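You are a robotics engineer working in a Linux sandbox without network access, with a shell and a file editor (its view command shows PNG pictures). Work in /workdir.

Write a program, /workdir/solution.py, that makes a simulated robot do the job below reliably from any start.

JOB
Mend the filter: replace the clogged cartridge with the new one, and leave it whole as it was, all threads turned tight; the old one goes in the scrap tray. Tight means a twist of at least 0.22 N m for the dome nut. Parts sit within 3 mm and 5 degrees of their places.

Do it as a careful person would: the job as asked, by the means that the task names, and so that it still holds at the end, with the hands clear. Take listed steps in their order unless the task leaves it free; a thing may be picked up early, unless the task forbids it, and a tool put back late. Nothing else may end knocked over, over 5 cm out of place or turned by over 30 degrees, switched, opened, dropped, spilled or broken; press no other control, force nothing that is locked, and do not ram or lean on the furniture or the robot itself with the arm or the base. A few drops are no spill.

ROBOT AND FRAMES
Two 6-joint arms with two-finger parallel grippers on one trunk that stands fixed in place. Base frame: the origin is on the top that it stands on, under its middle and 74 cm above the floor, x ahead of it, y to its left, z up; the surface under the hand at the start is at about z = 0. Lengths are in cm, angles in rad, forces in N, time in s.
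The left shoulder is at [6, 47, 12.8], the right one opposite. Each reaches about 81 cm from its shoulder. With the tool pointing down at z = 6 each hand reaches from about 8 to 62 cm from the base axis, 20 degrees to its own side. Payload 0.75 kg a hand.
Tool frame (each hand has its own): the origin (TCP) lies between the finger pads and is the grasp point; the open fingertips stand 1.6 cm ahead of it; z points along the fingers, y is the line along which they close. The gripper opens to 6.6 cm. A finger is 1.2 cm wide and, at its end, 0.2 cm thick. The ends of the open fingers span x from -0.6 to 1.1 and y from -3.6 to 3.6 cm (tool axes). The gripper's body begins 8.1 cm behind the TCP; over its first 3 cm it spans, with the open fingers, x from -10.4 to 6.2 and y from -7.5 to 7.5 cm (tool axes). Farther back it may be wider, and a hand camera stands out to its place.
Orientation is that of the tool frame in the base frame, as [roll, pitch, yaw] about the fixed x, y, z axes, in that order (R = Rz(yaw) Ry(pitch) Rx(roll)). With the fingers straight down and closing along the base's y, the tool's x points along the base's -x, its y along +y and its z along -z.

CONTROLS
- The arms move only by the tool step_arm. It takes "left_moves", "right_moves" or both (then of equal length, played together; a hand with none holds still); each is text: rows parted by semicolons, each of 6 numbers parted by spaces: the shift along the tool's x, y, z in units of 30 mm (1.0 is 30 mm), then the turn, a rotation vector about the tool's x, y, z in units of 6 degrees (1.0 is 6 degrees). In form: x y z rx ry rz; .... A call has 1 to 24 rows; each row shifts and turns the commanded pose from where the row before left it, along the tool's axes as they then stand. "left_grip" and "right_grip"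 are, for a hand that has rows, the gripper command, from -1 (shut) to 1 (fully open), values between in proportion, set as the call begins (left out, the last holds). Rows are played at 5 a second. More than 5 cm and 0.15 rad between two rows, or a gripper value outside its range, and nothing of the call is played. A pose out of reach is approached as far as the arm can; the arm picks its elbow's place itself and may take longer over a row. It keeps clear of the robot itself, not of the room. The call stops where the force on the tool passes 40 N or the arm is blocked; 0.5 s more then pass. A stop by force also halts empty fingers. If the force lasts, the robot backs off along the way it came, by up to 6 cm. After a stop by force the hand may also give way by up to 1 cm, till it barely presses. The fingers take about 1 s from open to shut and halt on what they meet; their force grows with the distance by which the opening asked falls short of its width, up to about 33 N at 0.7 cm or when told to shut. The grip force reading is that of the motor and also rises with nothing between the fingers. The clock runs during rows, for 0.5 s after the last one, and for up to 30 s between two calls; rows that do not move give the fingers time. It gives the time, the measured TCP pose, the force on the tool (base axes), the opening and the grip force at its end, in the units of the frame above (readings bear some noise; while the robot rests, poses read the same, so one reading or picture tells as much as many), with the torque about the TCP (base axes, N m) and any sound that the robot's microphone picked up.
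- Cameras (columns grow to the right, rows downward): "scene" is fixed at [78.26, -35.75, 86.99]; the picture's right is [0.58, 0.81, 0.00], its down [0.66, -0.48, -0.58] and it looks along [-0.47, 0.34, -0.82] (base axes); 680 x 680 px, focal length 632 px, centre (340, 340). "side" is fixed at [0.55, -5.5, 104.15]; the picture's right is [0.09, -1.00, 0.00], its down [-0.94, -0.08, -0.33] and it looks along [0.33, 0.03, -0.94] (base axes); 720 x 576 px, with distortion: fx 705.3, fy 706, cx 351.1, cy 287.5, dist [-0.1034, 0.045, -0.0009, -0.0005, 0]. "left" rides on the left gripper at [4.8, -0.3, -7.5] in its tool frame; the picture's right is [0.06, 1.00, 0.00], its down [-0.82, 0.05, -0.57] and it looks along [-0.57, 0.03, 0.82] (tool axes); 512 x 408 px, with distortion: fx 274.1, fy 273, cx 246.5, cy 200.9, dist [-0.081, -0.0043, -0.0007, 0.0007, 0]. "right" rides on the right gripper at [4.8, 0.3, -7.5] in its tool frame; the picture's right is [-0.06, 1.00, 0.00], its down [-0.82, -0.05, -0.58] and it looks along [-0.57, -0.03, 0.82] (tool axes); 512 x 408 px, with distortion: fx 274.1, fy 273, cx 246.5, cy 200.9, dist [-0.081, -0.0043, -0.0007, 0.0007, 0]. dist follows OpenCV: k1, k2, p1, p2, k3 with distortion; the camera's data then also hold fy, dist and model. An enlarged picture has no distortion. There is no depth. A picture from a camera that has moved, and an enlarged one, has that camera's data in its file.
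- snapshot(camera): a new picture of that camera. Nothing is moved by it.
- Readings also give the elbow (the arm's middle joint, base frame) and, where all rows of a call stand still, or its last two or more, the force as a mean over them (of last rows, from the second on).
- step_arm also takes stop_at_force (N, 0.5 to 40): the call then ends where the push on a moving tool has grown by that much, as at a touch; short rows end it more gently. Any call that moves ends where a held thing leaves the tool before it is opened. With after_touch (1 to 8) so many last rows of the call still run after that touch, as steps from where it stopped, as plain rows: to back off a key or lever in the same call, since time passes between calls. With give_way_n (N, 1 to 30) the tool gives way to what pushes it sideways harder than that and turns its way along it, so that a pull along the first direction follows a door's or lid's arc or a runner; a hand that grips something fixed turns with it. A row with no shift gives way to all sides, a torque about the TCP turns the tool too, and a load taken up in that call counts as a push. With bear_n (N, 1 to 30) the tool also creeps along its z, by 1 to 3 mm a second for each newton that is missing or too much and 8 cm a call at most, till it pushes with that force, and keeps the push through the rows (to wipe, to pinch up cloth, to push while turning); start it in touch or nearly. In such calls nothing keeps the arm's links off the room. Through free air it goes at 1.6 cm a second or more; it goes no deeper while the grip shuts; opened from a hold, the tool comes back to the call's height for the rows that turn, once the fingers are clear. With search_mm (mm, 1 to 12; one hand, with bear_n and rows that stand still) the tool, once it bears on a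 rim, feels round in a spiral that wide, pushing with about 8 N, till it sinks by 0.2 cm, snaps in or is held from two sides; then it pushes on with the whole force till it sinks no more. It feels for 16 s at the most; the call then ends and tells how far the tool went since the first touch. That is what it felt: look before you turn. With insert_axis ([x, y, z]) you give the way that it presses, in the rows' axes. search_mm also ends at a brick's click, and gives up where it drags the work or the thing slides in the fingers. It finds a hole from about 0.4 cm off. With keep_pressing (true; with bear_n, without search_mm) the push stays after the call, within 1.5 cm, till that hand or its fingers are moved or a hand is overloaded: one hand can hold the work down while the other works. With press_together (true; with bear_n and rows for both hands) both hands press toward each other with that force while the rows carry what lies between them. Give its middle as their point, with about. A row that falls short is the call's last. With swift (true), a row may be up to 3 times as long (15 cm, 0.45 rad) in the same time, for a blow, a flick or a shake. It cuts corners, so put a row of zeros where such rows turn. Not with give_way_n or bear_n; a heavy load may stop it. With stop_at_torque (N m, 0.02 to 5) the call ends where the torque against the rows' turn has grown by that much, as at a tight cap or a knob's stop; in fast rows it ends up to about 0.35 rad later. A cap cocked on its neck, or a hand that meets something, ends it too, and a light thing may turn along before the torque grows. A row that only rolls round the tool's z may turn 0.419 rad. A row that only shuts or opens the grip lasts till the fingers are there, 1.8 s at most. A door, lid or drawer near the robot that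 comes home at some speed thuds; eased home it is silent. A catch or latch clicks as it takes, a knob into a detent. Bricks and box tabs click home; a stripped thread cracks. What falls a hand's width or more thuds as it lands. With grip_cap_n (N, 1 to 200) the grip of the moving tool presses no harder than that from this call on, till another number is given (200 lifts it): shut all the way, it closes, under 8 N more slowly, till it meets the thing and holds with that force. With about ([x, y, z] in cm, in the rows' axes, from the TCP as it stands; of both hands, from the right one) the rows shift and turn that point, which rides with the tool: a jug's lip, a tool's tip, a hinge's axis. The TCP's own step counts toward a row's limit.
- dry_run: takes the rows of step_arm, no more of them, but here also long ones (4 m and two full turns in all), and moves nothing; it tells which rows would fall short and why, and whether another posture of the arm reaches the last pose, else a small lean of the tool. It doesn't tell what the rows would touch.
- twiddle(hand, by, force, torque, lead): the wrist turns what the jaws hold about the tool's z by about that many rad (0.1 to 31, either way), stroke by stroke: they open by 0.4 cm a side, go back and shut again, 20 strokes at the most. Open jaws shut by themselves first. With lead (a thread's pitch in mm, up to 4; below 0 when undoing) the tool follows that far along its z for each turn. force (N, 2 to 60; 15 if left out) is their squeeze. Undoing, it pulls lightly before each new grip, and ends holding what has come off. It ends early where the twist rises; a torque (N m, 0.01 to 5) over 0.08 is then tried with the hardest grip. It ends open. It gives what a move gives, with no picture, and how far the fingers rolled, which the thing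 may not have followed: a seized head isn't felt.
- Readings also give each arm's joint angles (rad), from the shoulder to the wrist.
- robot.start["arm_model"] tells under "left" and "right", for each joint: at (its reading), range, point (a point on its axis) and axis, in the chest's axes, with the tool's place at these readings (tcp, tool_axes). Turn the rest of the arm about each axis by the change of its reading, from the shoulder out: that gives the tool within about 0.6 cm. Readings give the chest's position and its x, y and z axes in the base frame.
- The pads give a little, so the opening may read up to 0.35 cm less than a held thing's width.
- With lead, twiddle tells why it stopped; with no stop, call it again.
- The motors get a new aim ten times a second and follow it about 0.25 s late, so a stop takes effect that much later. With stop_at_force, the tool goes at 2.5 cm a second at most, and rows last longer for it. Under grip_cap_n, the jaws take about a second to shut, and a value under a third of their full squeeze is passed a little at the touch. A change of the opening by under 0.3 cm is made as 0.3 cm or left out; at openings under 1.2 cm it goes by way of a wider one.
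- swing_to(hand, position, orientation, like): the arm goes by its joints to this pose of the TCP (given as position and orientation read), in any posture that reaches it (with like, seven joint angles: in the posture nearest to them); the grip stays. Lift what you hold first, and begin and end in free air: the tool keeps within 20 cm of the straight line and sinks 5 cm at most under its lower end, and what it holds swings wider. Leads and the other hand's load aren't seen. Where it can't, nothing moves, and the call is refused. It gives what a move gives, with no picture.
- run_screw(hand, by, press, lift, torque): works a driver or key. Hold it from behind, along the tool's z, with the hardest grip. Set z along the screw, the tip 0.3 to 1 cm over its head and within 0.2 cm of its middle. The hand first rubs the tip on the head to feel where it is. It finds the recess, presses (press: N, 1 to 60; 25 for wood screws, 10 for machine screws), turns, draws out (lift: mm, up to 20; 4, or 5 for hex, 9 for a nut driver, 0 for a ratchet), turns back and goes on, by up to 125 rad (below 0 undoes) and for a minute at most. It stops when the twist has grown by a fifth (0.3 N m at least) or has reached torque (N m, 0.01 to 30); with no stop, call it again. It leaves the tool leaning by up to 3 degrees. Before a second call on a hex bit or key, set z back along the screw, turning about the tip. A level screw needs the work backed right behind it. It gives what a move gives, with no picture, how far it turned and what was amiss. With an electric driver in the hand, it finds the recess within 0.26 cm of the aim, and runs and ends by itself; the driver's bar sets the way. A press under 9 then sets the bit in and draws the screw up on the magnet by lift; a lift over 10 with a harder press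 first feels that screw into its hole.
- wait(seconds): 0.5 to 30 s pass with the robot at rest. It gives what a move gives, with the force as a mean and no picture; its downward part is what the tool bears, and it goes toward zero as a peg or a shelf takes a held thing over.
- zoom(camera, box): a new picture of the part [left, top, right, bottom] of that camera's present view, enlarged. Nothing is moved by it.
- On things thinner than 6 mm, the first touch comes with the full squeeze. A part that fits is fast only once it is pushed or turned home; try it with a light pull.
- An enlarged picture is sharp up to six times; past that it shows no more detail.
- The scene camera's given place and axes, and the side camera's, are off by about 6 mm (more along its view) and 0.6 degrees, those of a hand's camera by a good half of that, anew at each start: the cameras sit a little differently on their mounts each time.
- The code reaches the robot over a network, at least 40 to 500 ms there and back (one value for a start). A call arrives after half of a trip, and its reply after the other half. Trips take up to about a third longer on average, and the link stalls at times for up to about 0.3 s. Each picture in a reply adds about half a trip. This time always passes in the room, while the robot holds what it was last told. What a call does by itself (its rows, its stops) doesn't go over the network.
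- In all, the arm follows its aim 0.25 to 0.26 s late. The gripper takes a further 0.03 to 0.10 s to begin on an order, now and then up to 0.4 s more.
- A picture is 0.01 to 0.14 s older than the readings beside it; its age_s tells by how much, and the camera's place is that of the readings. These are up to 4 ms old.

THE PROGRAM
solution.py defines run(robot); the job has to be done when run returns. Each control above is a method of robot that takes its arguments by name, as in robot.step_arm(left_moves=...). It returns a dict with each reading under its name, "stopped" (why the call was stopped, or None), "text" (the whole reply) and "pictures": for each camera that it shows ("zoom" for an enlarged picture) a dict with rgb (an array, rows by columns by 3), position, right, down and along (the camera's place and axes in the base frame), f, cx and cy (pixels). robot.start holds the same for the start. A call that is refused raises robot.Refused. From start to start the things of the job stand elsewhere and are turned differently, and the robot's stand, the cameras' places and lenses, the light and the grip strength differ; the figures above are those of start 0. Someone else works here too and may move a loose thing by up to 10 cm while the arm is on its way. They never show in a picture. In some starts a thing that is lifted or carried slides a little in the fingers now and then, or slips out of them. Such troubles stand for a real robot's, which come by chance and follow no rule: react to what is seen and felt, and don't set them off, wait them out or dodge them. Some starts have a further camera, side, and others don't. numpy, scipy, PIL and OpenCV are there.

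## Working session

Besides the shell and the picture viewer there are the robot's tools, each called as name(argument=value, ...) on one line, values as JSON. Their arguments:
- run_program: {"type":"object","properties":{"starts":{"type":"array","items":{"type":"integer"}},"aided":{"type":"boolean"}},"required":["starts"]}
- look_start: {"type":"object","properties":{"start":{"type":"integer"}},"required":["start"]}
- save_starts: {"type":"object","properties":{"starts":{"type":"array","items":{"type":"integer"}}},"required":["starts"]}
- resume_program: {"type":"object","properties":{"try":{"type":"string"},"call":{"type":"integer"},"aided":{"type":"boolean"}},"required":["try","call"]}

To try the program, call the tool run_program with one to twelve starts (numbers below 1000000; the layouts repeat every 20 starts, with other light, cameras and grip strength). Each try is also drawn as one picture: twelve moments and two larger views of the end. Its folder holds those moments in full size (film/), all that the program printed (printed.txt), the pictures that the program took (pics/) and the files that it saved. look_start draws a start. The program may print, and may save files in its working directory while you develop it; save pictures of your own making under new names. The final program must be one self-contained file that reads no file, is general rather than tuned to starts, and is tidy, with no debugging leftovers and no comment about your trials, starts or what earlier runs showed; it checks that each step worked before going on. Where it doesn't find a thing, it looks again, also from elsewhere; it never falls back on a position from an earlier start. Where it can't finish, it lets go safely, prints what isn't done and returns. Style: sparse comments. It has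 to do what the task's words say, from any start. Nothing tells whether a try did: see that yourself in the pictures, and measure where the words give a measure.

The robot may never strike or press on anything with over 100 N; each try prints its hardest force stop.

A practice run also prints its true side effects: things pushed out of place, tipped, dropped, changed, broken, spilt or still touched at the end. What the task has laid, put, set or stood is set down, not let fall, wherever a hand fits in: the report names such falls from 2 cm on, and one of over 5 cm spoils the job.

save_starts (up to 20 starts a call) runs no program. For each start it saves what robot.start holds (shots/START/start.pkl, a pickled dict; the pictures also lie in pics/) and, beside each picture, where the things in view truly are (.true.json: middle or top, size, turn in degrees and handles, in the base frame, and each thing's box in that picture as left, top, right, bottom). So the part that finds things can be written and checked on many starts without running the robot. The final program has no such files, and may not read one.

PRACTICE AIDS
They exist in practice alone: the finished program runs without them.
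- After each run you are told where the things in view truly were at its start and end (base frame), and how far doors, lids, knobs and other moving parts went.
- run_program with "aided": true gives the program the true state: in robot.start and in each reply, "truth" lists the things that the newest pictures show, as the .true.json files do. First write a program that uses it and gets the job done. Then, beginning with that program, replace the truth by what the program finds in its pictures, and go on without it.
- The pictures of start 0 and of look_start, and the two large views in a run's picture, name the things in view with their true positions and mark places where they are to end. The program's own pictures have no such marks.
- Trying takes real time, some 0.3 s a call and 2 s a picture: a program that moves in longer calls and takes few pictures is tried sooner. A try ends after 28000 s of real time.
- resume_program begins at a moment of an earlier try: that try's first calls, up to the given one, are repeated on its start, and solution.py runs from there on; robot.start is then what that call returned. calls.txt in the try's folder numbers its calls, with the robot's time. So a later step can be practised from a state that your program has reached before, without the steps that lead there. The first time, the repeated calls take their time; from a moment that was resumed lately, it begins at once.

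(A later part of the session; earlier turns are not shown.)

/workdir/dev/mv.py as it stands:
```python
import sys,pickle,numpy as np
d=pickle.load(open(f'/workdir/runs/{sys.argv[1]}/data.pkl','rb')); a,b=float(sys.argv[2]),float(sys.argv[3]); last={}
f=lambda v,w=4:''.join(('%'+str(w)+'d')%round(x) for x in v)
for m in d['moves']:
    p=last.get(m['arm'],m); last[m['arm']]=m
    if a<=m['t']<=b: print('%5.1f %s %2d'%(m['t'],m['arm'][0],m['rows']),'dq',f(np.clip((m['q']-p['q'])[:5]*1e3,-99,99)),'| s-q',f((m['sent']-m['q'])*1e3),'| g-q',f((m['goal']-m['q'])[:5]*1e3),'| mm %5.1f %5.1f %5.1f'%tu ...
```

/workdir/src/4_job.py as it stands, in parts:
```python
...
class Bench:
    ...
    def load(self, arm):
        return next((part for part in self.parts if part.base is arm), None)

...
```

```bash
cd /workdir; python3 - <<'E'
import pickle,numpy as np
np.set_printoptions(precision=0,suppress=True,linewidth=220)
for r in ('021_start43','021_start45','021_start47','021_start52','021_start54'):
    d=pickle.load(open(f'runs/{r}/data.pkl','rb')); print(r)
    for arm in ('left','right'):
        M=[m for m in d['moves'] if m['arm']==arm]
        for t0 in range(0,1000,150):
            S=np.array([m['sent']-m['q'] for m in M if t0<=m['t']<t0+150])
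            if len(S)>8: print('  ',arm,t0,len(S),'median',np.median(S,0)*1e3,'p10',np.percentile(S,10,0)*1e3,'p90',np.percentile(S,90,0)*1e3)
E
sed -n '/STEP tighten/,$p' runs/021_start47/printed.txt | cut -c1-175 | tail -42 | head -40; python3 dev/mv.py 021_start47 725 775
```

```text
021_start43
   left 0 42 median [  1. -23. -11.  -2.   4.   1.] p10 [ -1. -27. -20.  -3.  -4.  -5.] p90 [  4. -17.   1.   1.  13.  10.]
   left 150 21 median [  1. -27.  -3.  -1.   1.   6.] p10 [ -0. -32.  -9.  -3.  -3.   4.] p90 [  3. -18.   3.   3.   5.   8.]
   left 300 28 median [  5. -23.  -4.  -3.  -2.   9.] p10 [ -0. -33. -13. -15.  -5.  -0.] p90 [  9. -16.   1.   1.   3.  23.]
   left 600 45 median [ -1. -27.  -2.   0.   2.   2.] p10 [ -3. -35. -15.  -2.  -7.  -7.] p90 [  3. -19.   9.   1.  10.   9.]
   left 750 31 median [ -1. -26.  -5.  -1.   0.   0.] p10 [ -3. -34. -26.  -3. -13.  -6.] p90 [  1. -17.   3.   1.  13.  14.]
   right 150 29 median [ -2. -21.  -6.   1.   0.  -1.] p10 [ -4. -25. -13.  -2.  -3. -17.] p90 [ -0. -13.  -0.  16.   3.   3.]
   right 300 27 median [ -2. -19.  -9.   2.   1.  -3.] p10 [ -5. -24. -19.  -1.  -3. -14.] p90 [  1. -10.  -2.   9.   7.   0.]
   right 450 56 median [ -2. -20.  -5.   2.   2.  -6.] p10 [-10. -29. -14.  -2.  -4. -19.] p90 [ 0.  3. 13. 15.  9.  0.]
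021_start45
   left 0 49 median [ -1. -24.  -6.   1.   1.  -1.] p10 [ -3. -27.  -8.  -2.  -4. -12.] p90 [ -0. -17.  -1.   3.   5.   7.]
   left 300 29 median [ -2. -21.  -7.   0.   2.  -0.] p10 [ -5. -29. -14.  -3.  -2.  -6.] p90 [ -1. -16.   0.   5.   7.   7.]
   left 450 22 median [ -3. -26.  -2.   0.   0.  -2.] p10 [ -5. -33.  -7.  -1.  -2.  -6.] p90 [ -0. -21.   2.   4.   5.   0.]
   left 600 53 median [ -2. -30.  -3.  -2.   0.   1.] p10 [ -4. -35.  -8.  -4.  -2.  -6.] p90 [  0. -18.  -1.   1.   3.  52.]
   right 150 55 median [ -0. -22.  -5.   1.  -0.  -1.] p10 [ -2. -28. -11.  -5.  -4.  -8.] p90 [  4. -17.   0.   8.   5.   6.]
   right 300 41 median [  0. -20.  -2.   1.  -0.   2.] p10 [ -3. -24. -12.  -6.  -5.  -8.] p90 [ 6. -5.  9.  8.  9. 10.]
   right 450 36 median [ -1. -26.  -2.   0.  -3.  -1.] p10 [ -5. -32.  -9.  -4.  -5. -12.] p90 [  2. -18.   2.   9.   0.   6.]
021_start47
   left 0 47 median [  1. -32.  -0.  -0.  -1.  -1.] p10 [ -1. -38.  -5.  -4.  -6.  -9.] p90 [  3. -28.   5.   1.   5.   5.]
   left 150 49 median [ -2. -26.  -1.   4.  -2.  -4.] p10 [-13. -32.  -7.  -1.  -5. -13.] p90 [  0. -16.   5.  12.   3.   1.]
   left 300 50 median [  1. -26.   2.   2.  -3.  -0.] p10 [ -2. -34.  -5.  -3.  -7.  -8.] p90 [  4. -19.   8.  11.  -1.   5.]
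   left 450 57 median [  2. -26.   3.   4.  -2.  -2.] p10 [ -6. -36.  -5.  -6.  -7. -11.] p90 [ 4.  5. 18. 11.  5.  3.]
   left 600 52 median [  1. -47.  28.   2. -15.   0.] p10 [ -2. -51.  15.   0. -21.  -7.] p90 [  4. -36.  33.   4.  -7.   4.]
   left 750 84 median [ -3. -18.  -6.  -1. -10.  14.] p10 [-15. -28. -11.  -2. -21. -10.] p90 [ 0. -9.  2.  2.  4. 37.]
   right 300 16 median [ -0. -17.  -5.   2.  -1.  -2.] p10 [ -3. -26. -13.  -2.  -8.  -8.] p90 [ 0. -8. -0.  6.  0.  2.]
021_start52
   left 0 56 median [ -2. -31.   7.  -0.  -6.   3.] p10 [ -3. -35.  -7.  -2. -15.  -5.] p90 [  2. -23.  20.   2.   1.   9.]
   left 150 13 median [ -0. -22.  -3.   1.  -1.   8.] p10 [ -3. -34. -13.  -3.  -7.   3.] p90 [  1. -17.   4.   2.   6.   9.]
   left 300 29 median [  4. -18. -10.  -8.  -1.  11.] p10 [ -0. -28. -17. -13.  -4.   4.] p90 [ 10. -12.  -5.   1.   2.  19.]
   left 750 47 median [ -1. -23. -10.   1.   6.  -0.] p10 [ -5. -31. -28.  -1.  -3.  -4.] p90 [  2. -18.   7.   2.  15.   4.]
   left 900 80 median [ -1. -20.  -8.   0.  -2.  18.] p10 [ -4. -26. -26.  -2. -13.  -5.] p90 [  2. -12.   7.   2.  14.  63.]
   right 150 48 median [  0. -26.  -8.  -1.  -0.   1.] p10 [ -1. -33. -13.  -5.  -6.  -3.] p90 [  2. -19.   2.   1.   5.   6.]
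   right 300 41 median [ -1. -22.  -2.  -2.  -5.   0.] p10 [ -4. -28.  -9.  -8. -11.  -5.] p90 [  1. -18.   4.   4.  -0.   7.]
   right 450 63 median [  1. -30.   2.  -1.  -8.   2.] p10 [ -1. -39.  -4.  -6. -14.  -2.] p90 [  3. -19.   9.   1.  -3.   9.]
   right 600 71 median [  3. -28.   0.  -4.  -9.   6.] p10 [  1. -39.  -8.  -7. -14.   1.] p90 [  4. -18.   8.  -1.  -5.  12.]
   right 750 11 median [  3. -27.   1.  -8. -11.   7.] p10 [  2. -34.  -3. -12. -14.   5.] p90 [ 11. -18.   5.  -6.  -5.  16.]
021_start54
   left 0 42 median [ -2. -22.  -5.   1.   2.  -2.] p10 [ -4. -26. -14.  -1.   1. -14.] p90 [ -1. -16.  -3.   4.   5.   5.]
   left 150 13 median [ -3. -17. -11.   1.   3.  -3.] p10 [ -5. -20. -18.  -0.   1.  -7.] p90 [ -1. -13.   1.   3.   6.   1.]
   left 300 25 median [ -4. -21.  -6.   0.   4.  -0.] p10 [ -8. -24. -18.  -4.  -1.  -6.] p90 [ -2. -14.  -4.   5.   8.   2.]
   left 450 21 median [ -3. -23.  -4.   0.   3.  -3.] p10 [ -5. -29. -18.  -2.   1.  -7.] p90 [  0. -15.   1.   5.   7.   3.]
   left 600 57 median [ -2. -22.  -5.  -1.   1.   2.] p10 [ -5. -28.  -9.  -2.  -1.  -4.] p90 [  1. -19.  -3.   4.   4.  54.]
   right 150 40 median [  1. -20.  -9.  -1.   3.  -1.] p10 [ -1. -25. -16.  -3.  -1.  -9.] p90 [  4. -13.  -3.   5.   6.   3.]
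   right 300 36 median [ -1. -16. -12.  -0.   1.  -2.] p10 [ -9. -22. -19.  -5.  -3. -13.] p90 [ 4. -9. -5. 10.  6.  6.]
   right 450 33 median [  2. -18. -10.  -1.  -1.   1.] p10 [ -2. -25. -16.  -7.  -4.  -6.] p90 [ 3. -4. -4.  3.  4.  5.]
  settle left [38.19  6.19 16.95] calls 0 err [-0.12  0.02  0.05] deg [-0.3 -0.5  0.9] F [-6.  7. -5.]
  STROKE True 8 to 2.85 count 15.11 before ([15.2, 16.7], 89.0) M 0.00 op 3.24
  t678 v99 f100 left filter head ok 0.89/354 jump [ 0.02  0.04 -0.  ] at [38.23  6.2   7.9 ] tilt 0.3 true [37.9, 5.9, 8.0] 0 -67.0 
  settle left [38.19  6.19 16.86] calls 5 err [ 0.07 -0.06 -0.12] deg [-0. -0.  0.] F [ 12. -14.   5.]
  STROKE True 8 to 2.85 count 15.02 before ([15.1, 16.6], 129.0) M -0.05 op 3.24
  t699 v100 f101 left filter head ok 0.88/346 jump [0.01 0.05 0.  ] at [38.23  6.2   7.9 ] tilt 0.3 true [37.9, 5.9, 8.0] 0 -67.0 
  settle left [38.19  6.2  16.77] calls 0 err [-0.12  0.01  0.11] deg [ 0.1 -0.4  1.4] F [ 8. -9.  4.]
  STROKE True 8 to 2.85 count 14.93 before ([15.0, 16.5], 160.0) M -0.11 op 3.24
  t712 v101 f102 left filter head ok 0.88/345 jump [0.03 0.05 0.02] at [38.23  6.2   7.9 ] tilt 0.3 true [37.9, 5.9, 8.0] 0 -67.0 
  settle left [38.19  6.2  16.68] calls 3 err [ 0.04 -0.11 -0.05] deg [-0.1 -0.2  0. ] F [-2.  2.  0.]
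  STROKE True 8 to 2.85 count 14.84 before ([14.9, 16.4], -170.0) M -0.02 op 3.27
  t728 v102 f103 left filter head ok 0.87/336 jump [0.02 0.05 0.  ] at [38.23  6.21  7.9 ] tilt 0.3 true [37.9, 5.9, 8.0] 0 -67.0 
  settle left [38.19  6.2  16.65] calls 0 err [-0.04  0.03 -0.09] deg [-0.2 -0.6  1.5] F [-9. 11. -4.]
  STROKE True 8 to 2.85 count 14.75 before ([14.8, 16.3], -138.0) M -0.02 op 3.33
  t739 v103 f104 left filter head ok 0.86/339 jump [ 0.01  0.05 -0.  ] at [38.23  6.21  7.9 ] tilt 0.3 true [37.9, 5.9, 8.0] 0 -67.0 
  settle left [38.19  6.21 16.65] calls 0 err [ 0.03 -0.06 -0.16] deg [-0.1 -0.4  1.5] F [ 2. -3.  2.]
  STOPPED stopped in row 14 (left hand): the torque grew by the amount asked; the commanded pose is now the measured one | t: 747.1 left_position: [38.96, 6.38, 16.62] left_or
  STROKE False 8 to 2.00 count 14.67 before ([14.8, 16.3], -103.0) M 0.01 op 2.88
  t752 v104 f105 left filter head NO 0.23/79 jump [0. 0. 0.] at [38.23  6.21  7.9 ] tilt 0.3 true [37.4, 3.8, 8.2] 2 -56.0 
  t752 v104 f106 left filter head ok 0.75/215 jump [-0.   -2.25  0.07] at [37.74  4.05  7.96] tilt 0.4 true [37.4, 3.8, 8.2] 2 -56.0 
  settle left [37.75  4.01 16.71] calls 10 err [-0.09 -0.17 -0.48] deg [-0.2 -0.4 -0.4] F [-5.  7. -2.]
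  FIRM 0.42 0.28 by 0.507 lag 0.021 3.18
  t788 v105 f107 left filter head ok 0.90/393 jump [-0.21  0.2   0.04] at [37.58  4.22  7.98] tilt 0.3 true [37.2, 4.0, 8.0] 0 -55.0 
  t788 v106 f108 left dome nut ok 1.00/146 jump [0.   0.   0.03] at [37.55  4.21 15.48] tilt 0.2 true [37.2, 4.0, 15.5] 0 90.0 [-0.   0.  14.7]
  t792 v107 f109 left filter head ok 0.92/361 jump [-0.   -0.03  0.  ] at [37.57  4.21  7.98] tilt 0.3 true [37.2, 4.0, 8.0] 0 -55.0 
  settle left [37.54  4.19 16.73] calls 4 err [-0.04 -0.04 -0.14] deg [-0.2 -0.3 -0.2] F [ 6. -7.  1.]
  FIRM 0.39 0.22 by 0.507 lag 0.029 3.21
  t818 v108 f110 left filter head ok 0.90/362 jump [0.01 0.01 0.02] at [37.58  4.21  7.99] tilt 0.3 true [37.2, 4.0, 8.0] 0 -55.0 
  t818 v109 f111 left dome nut ok 0.99/145 jump [0.   0.   0.02] at [37.55  4.2  15.48] tilt 0.3 true [37.2, 4.0, 15.5] 0 64.0 [-0.    0.   14.69]
  t822 v110 f112 left filter head ok 0.86/328 jump [-0.04  0.   -0.01] at [37.55  4.21  7.99] tilt 0.2 true [37.2, 4.0, 8.0] 0 -55.0 
  settle left [37.53  4.2  16.74] calls 0 err [-0.06  0.1  -0.06] deg [ 0.  -0.6  0.9] F [-3.  4. -3.]
  STOPPED stopped in row 2 (left hand): the torque grew by the amount asked; the commanded pose is now the measured one | t: 826.5 left_position: [37.11, 4.24, 16.97] left_ori
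  STROKE False 8 to -2.75 count 14.67 before ([14.7, 16.2], 64.0) M 0.13 op 3.3
  t829 v111 f113 left filter head ok 0.83/315 jump [-0.02  0.    0.02] at [37.54  4.21  7.99] tilt 0.2 true [37.2, 4.0, 8.0] 0 -55.0 
  settle left [37.52  4.2  16.74] calls 0 err [-0.02  0.08  0.13] deg [ 0.1 -0.4  0.1] F [-10.  12.  -7.]
  FIRM 0.39 0.40 by 0.225 lag 0.063 3.18
  t840 v112 f114 left filter head ok 0.86/340 jump [ 0.03 -0.02 -0.  ] at [37.55  4.21  7.99] tilt 0.2 true [37.2, 4.0, 8.0] 0 -55.0 
  t840 v113 f115 left dome nut ok 0.87/128 jump [0.   0.02 0.02] at [37.52  4.2  15.49] tilt 0.2 true [37.2, 4.0, 15.5] 0 53.0 [-0.01  0.01 14.7 ]
DONE tighten dome nut local [ 0.    0.   14.67] true rel [0.  0.  7.5]
The filter is mended.
727.6 l 15 dq    0   0   0   0   2 | s-q    1 -38  29   1 -21 -12 | g-q   -2 -10  13   2 -12 | mm   0.3  -0.0  -1.7 | F   -9  11  -4 Mz  0.02 op 4.95
730.7 l  1 dq    0   0   2   0  -6 | s-q    1 -38  27   1 -15  -7 | g-q   -2 -10  11   2  -6 | mm   0.9  -0.4  -2.0 | F    2  -4   3 Mz  0.01 op 3.33
734.4 l 15 dq    0   1  -2   0   0 | s-q    1 -39  29   1 -15  12 | g-q   -2 -11  13   2  -6 | mm   0.8  -0.9  -2.7 | F    0   1   0 Mz  0.03 op 3.33
735.4 l  1 dq    0   0   0   0   4 | s-q    1 -39  29   1 -19   3 | g-q   -2 -11  13   2 -10 | mm   0.4  -0.4  -2.7 | F   -3   3  -1 Mz -0.03 op 5.04
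739.1 l 15 dq    0   2  -1   0  -2 | s-q    1 -41  30   1 -17 -14 | g-q   -2 -13  14   2  -8 | mm   0.9  -0.8  -2.3 | F    2  -3   2 Mz -0.01 op 5.04
742.5 l  1 dq    0   0   1   0  -2 | s-q    1 -41  29   1 -15  -2 | g-q   -2 -13  13   2  -6 | mm   1.0  -1.0  -2.8 | F   -3   2   1 Mz  0.01 op 3.33
747.1 l 15 dq   17   0  -3   5 -21 | s-q    0 -20  -5   0   0   0 | g-q    0   0   0   0   0 | mm   0.2   0.3  -0.0 | F    9 -10   5 Mz -0.01 op 2.88
748.4 l  1 dq    0   2  -4   0  14 | s-q    0 -22  -1   0 -14   2 | g-q    0  -2   4   0 -14 | mm  -1.3   1.9  -0.1 | F   -4   4  -2 Mz  0.01 op 5.04
751.6 l 13 dq   -1  -5   6  -1  16 | s-q    1 -17  -7   1 -30 -44 | g-q    1   3  -2   1 -30 | mm  -4.7   4.5   1.0 | F   -4   4   2 Mz -0.28 op 5.10
755.9 l  7 dq   -7  71 -99   7  91 | s-q  -44  -9 -15  -8 -28 -41 | g-q  -44  11 -10  -8 -28 | mm  14.8  21.1   2.8 | F  -15  26  -3 Mz -0.44 op 5.04
757.1 l  3 dq   -2   0 -10   1 -16 | s-q  -54  -4 -10 -13 -32 -51 | g-q  -42  11   0  -9 -12 | mm  16.9  16.5   5.8 | F  -14  28   1 Mz -0.43 op 5.01
758.4 l  3 dq   -2   0  -2   0  -5 | s-q  -52   0  -4 -19 -37 -53 | g-q  -40  11   2  -9  -7 | mm  17.3  15.9   6.3 | F   -7  21  10 Mz -0.58 op 5.04
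759.7 l  3 dq    2   0   0  -3   2 | s-q  -54   5   0 -21 -39 -53 | g-q  -42  11   2  -6  -9 | mm  17.1  15.8   6.1 | F   -9  25   9 Mz -0.46 op 5.01
760.9 l  3 dq    0   4  -5  -4   5 | s-q  -54   6   7 -21 -44 -53 | g-q  -42   7   7  -2 -14 | mm  17.0  15.8   5.9 | F  -12  28  11 Mz -0.49 op 5.01
762.2 l  3 dq    0  -2   8  -5  -2 | s-q  -54  11   4 -17 -42 -53 | g-q  -42   9  -1   3 -12 | mm  15.6  15.5   5.0 | F   -6  19  16 Mz -0.55 op 5.04
763.5 l  3 dq  -32  16   4 -12 -21 | s-q  -22  -2   2  -3 -21 -20 | g-q  -10  -7  -5  15   9 | mm   2.5   0.7  -5.2 | F    5   0  15 Mz -0.26 op 5.04
764.8 l  3 dq   -1  -2   3   2  -2 | s-q  -21  -4  -5   3 -14 -11 | g-q   -9  -5  -8  13  11 | mm   2.5   0.6  -5.1 | F  -11  17  -1 Mz -0.09 op 5.04
766.0 l  3 dq   -4   2  -3  10   2 | s-q  -17  -8  -8   1  -9   0 | g-q   -5  -7  -5   3   9 | mm   2.5   0.5  -4.9 | F    9 -10  12 Mz -0.12 op 5.04
767.3 l  3 dq   -7   0   0   2   2 | s-q  -10 -12 -12   1  -5   2 | g-q    2  -7  -5   1   7 | mm  -0.9  -1.7  -4.9 | F   -5   7  -2 Mz -0.03 op 5.07
768.6 l  1 dq   -2   0   0   3   0 | s-q   -8 -12 -12  -2  -5   1 | g-q    4  -7  -5  -2   7 | mm  -0.7  -1.8  -4.7 | F    7  -8   8 Mz  0.02 op 3.21
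769.5 l  1 dq    0   0   0   0  -2 | s-q   -8 -12 -12  -2  -3  13 | g-q    4  -7  -5  -2   9 | mm  -0.7  -1.8  -4.7 | F    9 -10  10 Mz  0.01 op 3.21
770.4 l  1 dq    0   0   0   0   0 | s-q   -8 -12 -12  -2  -3   9 | g-q    4  -7  -5  -2   9 | mm  -0.8  -1.8  -4.7 | F   -5   7   0 Mz  0.12 op 3.21
771.2 l  1 dq    0   0   0   0   2 | s-q   -8 -12 -12  -2  -5  11 | g-q    4  -7  -5  -2   7 | mm  -0.9  -1.8  -4.7 | F  -10  14   0 Mz  0.10 op 3.21
772.1 l  1 dq    0   0   0   0   0 | s-q   -8 -12 -12  -2  -5  15 | g-q    4  -7  -5  -2   7 | mm  -1.0  -1.9  -4.8 | F   -8  14   0 Mz  0.08 op 3.21
773.1 l  1 dq    0   0  -2   0   0 | s-q   -8 -12 -10  -2  -5  14 | g-q    4  -7  -3  -2   7 | mm  -1.0  -1.9  -4.8 | F  -10  13   0 Mz  0.09 op 3.21
773.9 l  1 dq    0   0   0   0   0 | s-q   -8 -12 -10  -2  -5  13 | g-q    4  -7  -3  -2   7 | mm  -1.1  -1.9  -4.8 | F   -8  14  -1 Mz  0.06 op 3.21
774.8 l  1 dq    0   0   0   0   2 | s-q   -8 -12 -10  -2  -7  11 | g-q    4  -7  -3  -2   5 | mm  -1.2  -1.9  -4.8 | F   -9  12   0 Mz  0.10 op 3.18
```

```bash
cd /workdir && ls && wc -l src/*.py dev/*.py && cat src/1_geom.py src/3_arm.py
```

```text
__pycache__
build.sh
dev
mont.py
my
old
pics
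runs
shots
solution.py
src
start0
   119 src/1_geom.py
   381 src/2_vis.py
   223 src/3_arm.py
   175 src/4_job.py
   327 src/5_work.py
     8 src/6_run.py
    18 dev/dbg.py
    12 dev/e1.py
    14 dev/e2.py
    18 dev/e3.py
    27 dev/e4.py
    41 dev/e5.py
    38 dev/e6.py
    22 dev/e7.py
    34 dev/full.py
    76 dev/hook.py
    96 dev/kin.py
     6 dev/mv.py
    16 dev/o1.py
    13 dev/o2.py
    10 dev/o3.py
    14 dev/o4.py
    21 dev/o5.py
    11 dev/o6.py
    30 dev/o7.py
    13 dev/o8.py
    13 dev/o9.py
    26 dev/show.py
    14 dev/t1.py
    11 dev/t2.py
    12 dev/t3.py
     8 dev/t4.py
    22 dev/t5.py
    17 dev/t6.py
   288 dev/vis.py
    42 dev/vis0.py
  2216 total
"""Replace the filter's cartridge: take off nut, dome and disc, swap the cartridge, and build it up again.

Known outlines are fitted to the pictures. One Kalman filter holds where the things stand and how far the
arms' readings and the cameras' mounts are off, so each look also calibrates the arm that took it.
"""
import cv2
import numpy as np
from scipy.spatial import ConvexHull
from scipy.spatial.transform import Rotation


class Setback(Exception):
    """A step did not come off."""


# ---------------------------------------------------------------- poses and kinematics (cm, rad)

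UP = np.array([0.0, 0.0, 1.0])
UPPER_ARM, FOREARM, WRIST = 30.59, 30.0, 19.97
REACH = 59.9
SHOULDER = {'left': np.array([6.0, 47.0, 12.8]), 'right': np.array([6.0, -47.0, 12.8])}
JOINT_SIGN = {'left': np.array([-1, 1, 1, -1, 1, -1]), 'right': np.ones(6)}
FLANGE = np.array([[0, 0, 1.0], [0, 1, 0], [-1, 0, 0]])


def rot(v):
    return Rotation.from_rotvec(v).as_matrix()


def rotvec(R):
    return Rotation.from_matrix(R).as_rotvec()


def norm(v):
    return np.linalg.norm(v, axis=-1)


def unit(v):
    return v / (norm(v)[..., None] + 1e-12)


def pose(R=np.eye(3), p=(0, 0, 0)):
    T = np.eye(4)
    T[:3, :3], T[:3, 3] = R, p
    return T


def inv(T):
    return pose(T[:3, :3].T, -T[:3, :3].T @ T[:3, 3])


def apply(T, X):
    return X @ T[:3, :3].T + T[:3, 3]


def raised(T, by):
    return pose(p=by * UP) @ T


def twisted(T, x):
    """T shifted by x[:3] and turned by x[3:] in its own axes."""
    return T @ pose(rot(x[3:]), x[:3])


def twist(A, B):
    D = inv(A) @ B
    return np.r_[D[:3, 3], rotvec(D[:3, :3])]


def swing(a, b):
    """The least rotation that takes direction a to b."""
    return rot(unit(np.cross(a, b)) * np.arccos(np.clip(a @ b, -1, 1)))


def bearing(v):
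    return np.arctan2(v[1], v[0])


def heading(angle):
    return np.array([np.cos(angle), np.sin(angle), 0.0])


def pointing(towards, lean, roll=0.0):
    """Fingers down, leaning out towards a bearing; at roll 0 the hand camera is on the near side."""
    return rot(towards * UP) @ rot([0, -lean, 0]) @ np.diag([-1.0, 1, -1]) @ rot(roll * UP)


def forward(side, q):
    waist = rot(q[0] * UP)
    elbow = SHOULDER[side] + UPPER_ARM * (waist @ rot([0, q[1] - 1.3751, 0]))[:, 0]
    fore = waist @ rot([0, q[1] + q[2] - np.pi / 2, 0])
    hand = fore @ Rotation.from_euler('XYX', q[3:]).as_matrix()
    return pose(hand @ FLANGE, elbow + FOREARM * fore[:, 0] + WRIST * hand[:, 0])


def stretch(side, T):
    return T[:3, 3] - WRIST * T[:3, 2] - SHOULDER[side]


def inverse(side, T):
    d = stretch(side, T)
    bend = np.arccos(np.clip((d @ d - UPPER_ARM ** 2 - FOREARM ** 2) / (2 * UPPER_ARM * FOREARM), -0.97, 0.985))
    rise = np.arcsin(d[2] / norm(d)) + np.arctan2(FOREARM * np.sin(bend), UPPER_ARM + FOREARM * np.cos(bend))
    shoulder, elbow = 1.3751 - rise, np.pi / 2 - 1.3751 + bend
    fore = rot(bearing(d) * UP) @ rot([0, bend - rise, 0])
    wrist = Rotation.from_matrix(fore.T @ T[:3, :3] @ FLANGE.T).as_euler('XYX')
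    return np.r_[bearing(d), shoulder, elbow, wrist]


def within_reach(side, T):
    """T, leaning out as far as it takes for the wrist to get there."""
    lean = rot(0.005 * unit(np.cross(T[:3, 3] - SHOULDER[side], UP)))
    for _ in range(200):
        if norm(stretch(side, T)) <= REACH:
            return T
        T = pose(lean @ T[:3, :3], T[:3, 3])
    raise Setback('it is out of reach')


# ---------------------------------------------------------------- what is known of things, cameras and arms

class Estimate:
    """Joint Gaussian over blocks of unknowns, each filed under a key."""

    def __init__(self):
        self.x, self.P, self.slots = np.zeros(0), np.zeros((0, 0)), {}

    def __getitem__(self, key):
        return self.x[self.slots[key]]

    def loosen(self, key, cov, keep=1.0):
        if key not in self.slots:
            self.slots[key] = len(self.x) + np.arange(len(cov))
            self.x, self.P = np.pad(self.x, (0, len(cov))), np.pad(self.P, (0, len(cov)))
        k = self.slots[key]
        self.x[k] *= keep
        self.P[k] *= keep
        self.P[:, k] *= keep
        self.P[np.ix_(k, k)] += cov

    def slope(self, predict):
        T, J = predict(), np.zeros((6, len(self.x)))
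        for i in range(len(self.x)):
            self.x[i] += 1e-5
            J[:, i] = twist(T, predict()) / 1e-5
            self.x[i] -= 1e-5
        return T, J

    def expect(self, predict):
        T, J = self.slope(predict)
        return T, J @ self.P @ J.T

    def update(self, predict, fit):
        before = self.x.copy()
        for _ in range(2):
            T, J = self.slope(predict)
            gain = self.P @ J.T @ np.linalg.solve(np.eye(6) + fit.info @ J @ self.P @ J.T, fit.info)
            self.x = before + gain @ (twist(T, fit.T) + J @ (self.x - before))
        self.P -= gain @ J @ self.P
        self.P = (self.P + self.P.T) / 2


class Thing:
    """Its origin is the middle of its foot; base is what carries it: an arm, the head, or None for the table."""

    def __init__(self, known, name, shape, radius, height, patches, seat=0.0, hold=0.0):
        self.known, self.name, self.shape, self.radius, self.height = known, name, shape, radius, height
        self.patches, self.seat, self.hold = patches, seat, hold
        self.base, self.place = None, None

    def put(self, place, cov, base=None):
        self.place, self.base = place, base
        self.known.loosen(self, cov, keep=0.0)

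    def lose(self):
        self.place = self.base = None

    def local(self):
        return twisted(self.place, self.known[self])

    def pose(self):
        return self.base.pose() @ self.local() if self.base else self.local()

    def at(self, height=0.0):
        return apply(self.pose(), height * UP)

    def found(self):
        return self.place is not None and (not isinstance(self.base, Thing) or self.base.found())

    def bounds(self, margin=0.0):
        rims = [circle(r + margin, z, 16)[0] for r, z in ((self.radius, 0), (min(self.radius, 3), self.height))]
        return apply(self.pose(), np.concatenate(rims))


class Camera:
    def __init__(self, robot, known, name):
        self.robot, self.known, self.name = robot, known, name
        self.lens = View((robot.start['pictures'].get(name) or robot.snapshot(camera=name)['pictures'][name]))
        self.mount = self.lens.place
        known.loosen((self, 'mount'), spread([0.6, 0.6, 1.2], 0.012))

    def eye(self):
        return twisted(self.mount, self.known[self, 'mount'])

    def picture(self, points):
        """An enlarged picture of the part of the view that holds these points."""
        size = self.lens.size
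        u = np.clip(self.lens.pixel(apply(inv(self.eye()), points)), 0, size)
        half = size / 2 * np.clip((np.ptp(u, axis=0) / size).max(), 0.18, 1)
        centre = np.clip((u.min(0) + u.max(0)) / 2, half, size - half)
        reply = self.robot.zoom(camera=self.name, box=[int(v) for v in np.r_[centre - half, centre + half]])
        return View(reply['pictures']['zoom'])


class Arm(Camera):
    SAG = np.array([0, -0.02, -0.005, 0, 0, 0])
    FRICTION = np.array([0.0015, 0.011, 0.003, 0.001, 0.0015, 0.002])
    TRIM = np.array([0.012, 0.025, 0.04, 0.03, 0.03, 0.03])
    DRIFT = spread(0.06, 0.003)

    def __init__(self, robot, known, name, readings):
        super().__init__(robot, known, name)
        self.readings = readings
        self.mount = inv(self.read_pose()) @ self.lens.place
        self.forget_aim()
        known.loosen((self, 'mount'), spread([0.28, 0.28, 0.55], 0.005), keep=0.0)
        known.loosen((self, 'joints'), np.diag([0.013, 0.013, 0.008, 0.035, 0.025, 0.028]) ** 2)
        known.loosen((self, 'stand'), np.diag([0.45, 0.35, 0.3]) ** 2)
        known.loosen((self, 'drift'), self.DRIFT)

    def forget_aim(self):
        self.goal, self.trim = self.joints(), np.zeros(6)
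        self.sent = self.goal + self.SAG

    def read(self, what):
        return np.array(self.readings[f'{self.name}_{what}'], float)

    def joints(self):
        return np.delete(self.read('joint angles'), 2) * JOINT_SIGN[self.name]

    def read_pose(self):
        return pose(Rotation.from_euler('xyz', self.read('orientation')).as_matrix(), self.read('position'))

    def model(self, q):
        """The true pose of the tool at these joint readings."""
        T, drift = forward(self.name, q + self.known[self, 'joints']), self.known[self, 'drift']
        return pose(rot(drift[3:]) @ T[:3, :3], T[:3, 3] + self.known[self, 'stand'] + drift[:3])

    def solve(self, T):
        drift = self.known[self, 'drift']
        T = pose(rot(-drift[3:]) @ T[:3, :3], T[:3, 3] - self.known[self, 'stand'] - drift[:3])
        return inverse(self.name, within_reach(self.name, T)) - self.known[self, 'joints']

    def pose(self):
        q = self.joints()
        return self.model(q) @ inv(forward(self.name, q)) @ self.read_pose()

    def eye(self):
        return self.pose() @ super().eye()

    def picture(self, points):
        view, half = super().picture(points), self.read('opening') / 2
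        T = view.place @ inv(self.mount)
        self.readings[self.name + '_position'] = T[:3, 3]
        self.readings[self.name + '_orientation'] = Rotation.from_matrix(T[:3, :3]).as_euler('xyz')
        for s in (-1, 1):
            view.hide(apply(inv(super().eye()), (FINGER_BOUNDS + [0, half, 0]) * [1, s, 1]))
        return view

    def send(self, qs, **options):
        """Play commanded joint angles as rows; tells why if the robot stops short."""
        keep = np.exp(-norm((qs[-1] - self.sent) * [3, 3, 2, 1, 1, 0.2]))
        self.known.loosen((self, 'drift'), (1 - keep ** 2) * self.DRIFT, keep)
        self.trim *= keep
        for first in range(0, len(qs), 24):
            poses = [forward(self.name, q) for q in [self.sent, *qs[first:first + 24]]]
            rows = [twist(a, b) / np.repeat([3, np.radians(6)], 3) for a, b in zip(poses, poses[1:])]
            options[self.name + '_moves'] = ';'.join(' '.join(f'{v:.5f}' for v in row) for row in rows)
            self.readings.update(self.robot.step_arm(**options))
            self.sent = qs[first:first + 24][-1]
            if self.readings['stopped']:
                self.forget_aim()
                return self.readings['stopped']

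    def follow(self, path):
        """Lead each joint by its friction along the path, and ease off at the end so that it doesn't creep on."""
        aims, lead, qs = [], np.zeros(6), [self.sent]
        for q in path:
            lead, self.goal = np.clip(lead + (q - self.goal) / 0.003, -1, 1), q
            aims.append(q + self.FRICTION * lead)
        for aim in np.array(aims + [aims[-1], self.goal]) + self.SAG + self.trim:
            last, step = qs[-1], twist(forward(self.name, qs[-1]), forward(self.name, aim))
            n = int(max(norm(step[:3]) / 4.5, norm(step[3:]) / 0.14)) + 1
            qs += [last + (aim - last) * (k + 1) / n for k in range(n)]
        why = self.send(qs[1:])
        if why:
            raise Setback(f'the {self.name} arm was stopped: {why}')

    def move(self, T, pace=3.0):
        """Along a straight line, by at most about pace cm a row, easing in and out."""
        q0, q1 = self.goal, self.solve(T)
        A, B = self.model(q0), self.model(q1)
        turn = twist(A, B)[3:]
        wide = max(norm(turn), abs(q1[5] - q0[5]) - 1) > 0.5
        n = int(1.5 * max(norm(B[:3, 3] - A[:3, 3]) / pace, (abs(q1 - q0).max() if wide else norm(turn)) / 0.19)) + 1
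        path = []
        for s in (1 - np.cos(np.pi * np.arange(1, n) / n)) / 2:
            R = self.model(q0 + s * (q1 - q0))[:3, :3] if wide else A[:3, :3] @ rot(s * turn)
            path.append(self.solve(pose(R, A[:3, 3] + s * (B[:3, 3] - A[:3, 3]))))
        self.follow(path + [q1])

    def miss(self, T):
        """How far the tool is from T, in cm, with height counted half and a degree as a millimetre."""
        T, now = self.model(self.solve(T)), self.pose()
        return max(norm((T[:3, 3] - now[:3, 3]) * [1, 1, 0.5]), 5.7 * norm(twist(now, T)[3:5]))

    def settle(self, T, within=0.1, pace=1.0):
        """Move to T, then work off what is left, sparing the shoulder, which sticks most."""
        if self.miss(T) > within:
            self.move(T, pace)
        for k in range(9):
            if self.miss(T) <= within * (1 + k / 25):
                break
            goal, G, weight = self.goal, self.model(self.goal), np.repeat([1, 10], 3)
            J = np.array([twist(G, self.model(goal + dq)) * weight for dq in 1e-4 * np.eye(6)]).T / 1e-4
            fix = np.linalg.solve(J.T @ J + np.diag([1, 25, 2, 1, 1, 1]), J.T @ (twist(self.pose(), G) * weight))
            self.goal, self.trim = goal - fix, np.clip(self.trim + 0.6 * fix, -self.TRIM, self.TRIM)
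            self.follow([goal])

    def grip(self, opening, force=200):
        options = {self.name + '_grip': float(np.clip(opening / 3.3 - 1, -1, 1)), 'grip_cap_n': force}
        self.send([self.sent], **options)
        return float(self.read('opening'))

    def roll(self, to, **options):
        """Turn the last joint alone."""
        by = (to - self.goal[5]) * np.eye(6)[5]
        n = int(abs(by[5]) / 0.4) + 1
        self.goal = self.goal + by
        return self.send([self.sent + by * (k + 1) / n for k in range(n)], **options)
```

```bash
cd /workdir && cat src/4_job.py
```

```text
# ---------------------------------------------------------------- looking

ON_TABLE = spread([2.0, 2.0, 0.01], [0.001, 0.001, 0.2])
ON_HEAD = spread([0.1, 0.1, 0.2], [0.01, 0.01, 0.001])
TABLE_CORNERS = np.array([[x, y, z] for x in (5, 60) for y in (-48, 48) for z in (0, 16)], float)


class Bench:
    """The things on the table and the cameras that look at them."""

    def __init__(self, robot):
        known = self.known = Estimate()
        self.readings = dict(robot.start)
        self.left, self.right = self.arms = [Arm(robot, known, side, self.readings) for side in SHOULDER]
        self.fixed = [Camera(robot, known, name) for name in ('side', 'scene') if name in robot.start['pictures']]
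        self.head = Thing(known, 'filter head', head_shape, 10.4, ROD_TOP, [
            Patch('brass', 2.4, 1.1, 7.8), Patch('brass', 2.4, 3.6), Patch('plate', 0.6, 6, 8.5),
            Patch('label', 0.8, 0.9, 4, aside=-4.75)])
        self.tray = Thing(known, 'scrap tray', tray_shape, 9.0, 3.5, [
            Patch('red', 3.5, 6.7, 6.7), Patch('red', 0, 6.5, 6.5)])
        self.old, self.new, self.disc, self.dome, self.nut = self.parts = [Thing(known, *data) for data in (
            ('clogged cartridge', cartridge_shape('tan', 'dirt'), 1.9, 8, [Patch('tan', 8, 1.9, hole=0.55)], 4.8, 6.2),
            ('new cartridge', cartridge_shape('white', 'paper'), 1.9, 8, [Patch('white', 8, 1.9, hole=0.55)], 4.8, 6.2),
            ('pressure disc', disc_shape, 2.35, 1.2, [Patch('blue', 1, 2.35)], 12.8, 1.05),
            ('dome', dome_shape, 2.8, 10.7, [Patch('blue', 0.5, 3.1, hole=2.3)], 4.0, 8.7),
            ('dome nut', nut_shape, 1.65, 1.5, [Patch('nut', 1.2, 1.7)], 14.7, 1.1))]
        self.things = [self.head, self.tray, *self.parts]
        for part in (self.old, self.disc, self.dome, self.nut):
            part.put(pose(p=part.seat * UP), ON_HEAD, self.head)
        self.bare = np.zeros(GRID.shape[:2], bool)

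    def load(self, arm):
        return next((part for part in self.parts if part.base is arm), None)

    def other(self, arm):
        return self.left if arm is self.right else self.right

    def solids(self, thing, whole=False):
        if thing is not self.head:
            return thing.shape()
        parts = [s for part in self.parts if whole and part.base is thing for s in part.shape(part.place[2, 3], 0.06)]
        return thing.shape() + parts + ROD * (self.nut.base is not thing)

    def measure(self, camera, view, thing, stray=0.25, share=0.62):
        """Fit the thing to the view; if the picture bears it out, take that in."""
        def predict():
            return inv(camera.eye()) @ thing.pose()
        lean = 0.2 * stray if thing.base in self.arms else 0.002
        wander = spread(np.array([1, 1, 1 if thing.base else 0.05]) * stray,
                        [lean, lean, 0.001 if thing in self.parts else 0.1 * stray], thing.hold)
        guess, cov = self.known.expect(predict)
        others = [(self.solids(t), inv(camera.eye()) @ t.pose())
                  for t in self.things if t.found() and thing not in (t, t.base)]
        fit = best_fit(view, self.solids(thing, True), guess, 2 * cov + wander, others)
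        if fit.share < share or fit.count < 35:
            return False
        if thing is self.tray:
            fit.info /= 50
        surprise = twist(guess, fit.T)
        if surprise @ np.linalg.solve(np.eye(6) + fit.info @ cov, fit.info @ surprise) > 30:
            self.known.loosen(thing, 4 * wander)
        self.known.update(predict, fit)
        return True

    def look(self, camera, thing):
        """Make sure of a thing near where it is thought to be."""
        view = camera.picture(thing.bounds(1.0))
        return self.measure(camera, view, thing) or self.measure(camera, view, thing, 0.9, 0.7)

    def confirm(self, camera, thing):
        if not self.look(camera, thing):
            thing.lose()
            raise Setback(f'the {thing.name} is not where it was thought to be')

    def overview(self, camera):
        view = camera.picture(TABLE_CORNERS)
        if self.load(camera):
            view.hide(apply(inv(camera.eye()), self.load(camera).bounds(0.2)))
        return view

    def spot(self, camera, view, thing):
        """Look for the thing anywhere in the view, and make sure of it in an enlarged picture."""
        for place in likely_places(view, camera.eye(), thing.patches):
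            thing.put(place, ON_TABLE)
            if self.measure(camera, camera.picture(thing.bounds(2.5)), thing, share=0.75):
                return True
        thing.lose()
        return False

    def calibrate(self, arm):
        """Find the hand camera's place on its mount from the fingertips."""
        def predict():
            return inv(arm.eye()) @ arm.pose()
        view = arm.picture(apply(arm.pose(), np.array([[0, -5.5, 0.5], [0, 5.5, 0.5]])))
        view.mask[:] = 0
        fit = best_fit(view, fingers_shape(arm.read('opening')), *self.known.expect(predict))
        if fit.share > 0.75:
            self.known.update(predict, fit)
        return fit.share > 0.75

    def stance(self, arm, X, lean):
        """The tool leaning out towards X with its camera on top; turned aside to spare the wrist's stop."""
        return pointing(bearing(X - SHOULDER[arm.name]) + 0.35 * np.sign(SHOULDER[arm.name][1]), lean, np.pi)

    def rise_over(self, arm, T):
        """Go to a height over T at which the hand and its load clear the filter."""
        part = self.load(arm)
        short = ROD_TOP + 4 + (part.hold - 1 if part else 1) - T[2, 3]
        if short > 0.5:
            arm.move(raised(T, short))

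    def travel(self, arm, T):
        here = arm.model(arm.goal)
        if norm((T - here)[:2, 3]) > 2 or norm(twist(here, T)[3:]) > 0.3:
            self.rise_over(arm, here)
            self.rise_over(arm, T)
        arm.move(T)

    def watch(self, arm, inwards=0.4, out=26):
        X = SHOULDER[arm.name] + out * heading(-inwards * np.sign(SHOULDER[arm.name][1])) + 23 * UP
        T = pose(self.stance(arm, X, 0.8), X)
        if norm(arm.pose()[:3, 3] - X) > 5:
            self.travel(arm, T)

    def look_across(self, arm, part):
        """See a part at the filter from the side, if there is room for this arm beside the other one."""
        way = (self.head.at() - SHOULDER[arm.name])[:2]
        if norm(way) > 45:
            self.watch(arm, abs(bearing(way)), max(26, norm(way) - 26))
            view = arm.picture(np.r_[self.head.bounds(0.5), part.bounds(1)[:16]])
            if self.measure(arm, view, self.head, share=0.7):
                self.measure(arm, view, part, share=0.7)

    def survey(self):
        for arm in self.arms:
            self.watch(arm)
        for arm in self.arms:
            calibrated = False
            for inwards in (0.9, 1.3):
                self.watch(arm, inwards)
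                calibrated = calibrated or self.calibrate(arm)
                self.scan(arm)
            self.watch(arm)
            if not (calibrated or self.calibrate(arm)):
                raise Setback(f'the {arm.name} camera does not show its fingers')
        for camera in self.fixed:
            self.scan(camera)
        for thing in (self.head, self.tray, self.new):
            self.search(thing)

    def scan(self, camera):
        view = self.overview(camera)
        for thing in self.things:
            if thing.place is None:
                self.spot(camera, view, thing)
        self.bare |= bare_table(view, camera.eye())

    def search(self, thing):
        if thing.found():
            return
        for arm in self.arms:
            self.watch(arm)
        for camera in self.fixed:
            self.scan(camera)
        for out in (26, 38):
            for arm in self.arms:
                for inwards in (0.6, 0.95, 1.3):
                    if not thing.found():
                        self.watch(arm, inwards, out)
                        self.scan(arm)
                self.watch(arm)
        if not thing.found():
            raise Setback(f'the {thing.name} is nowhere to be seen')
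```

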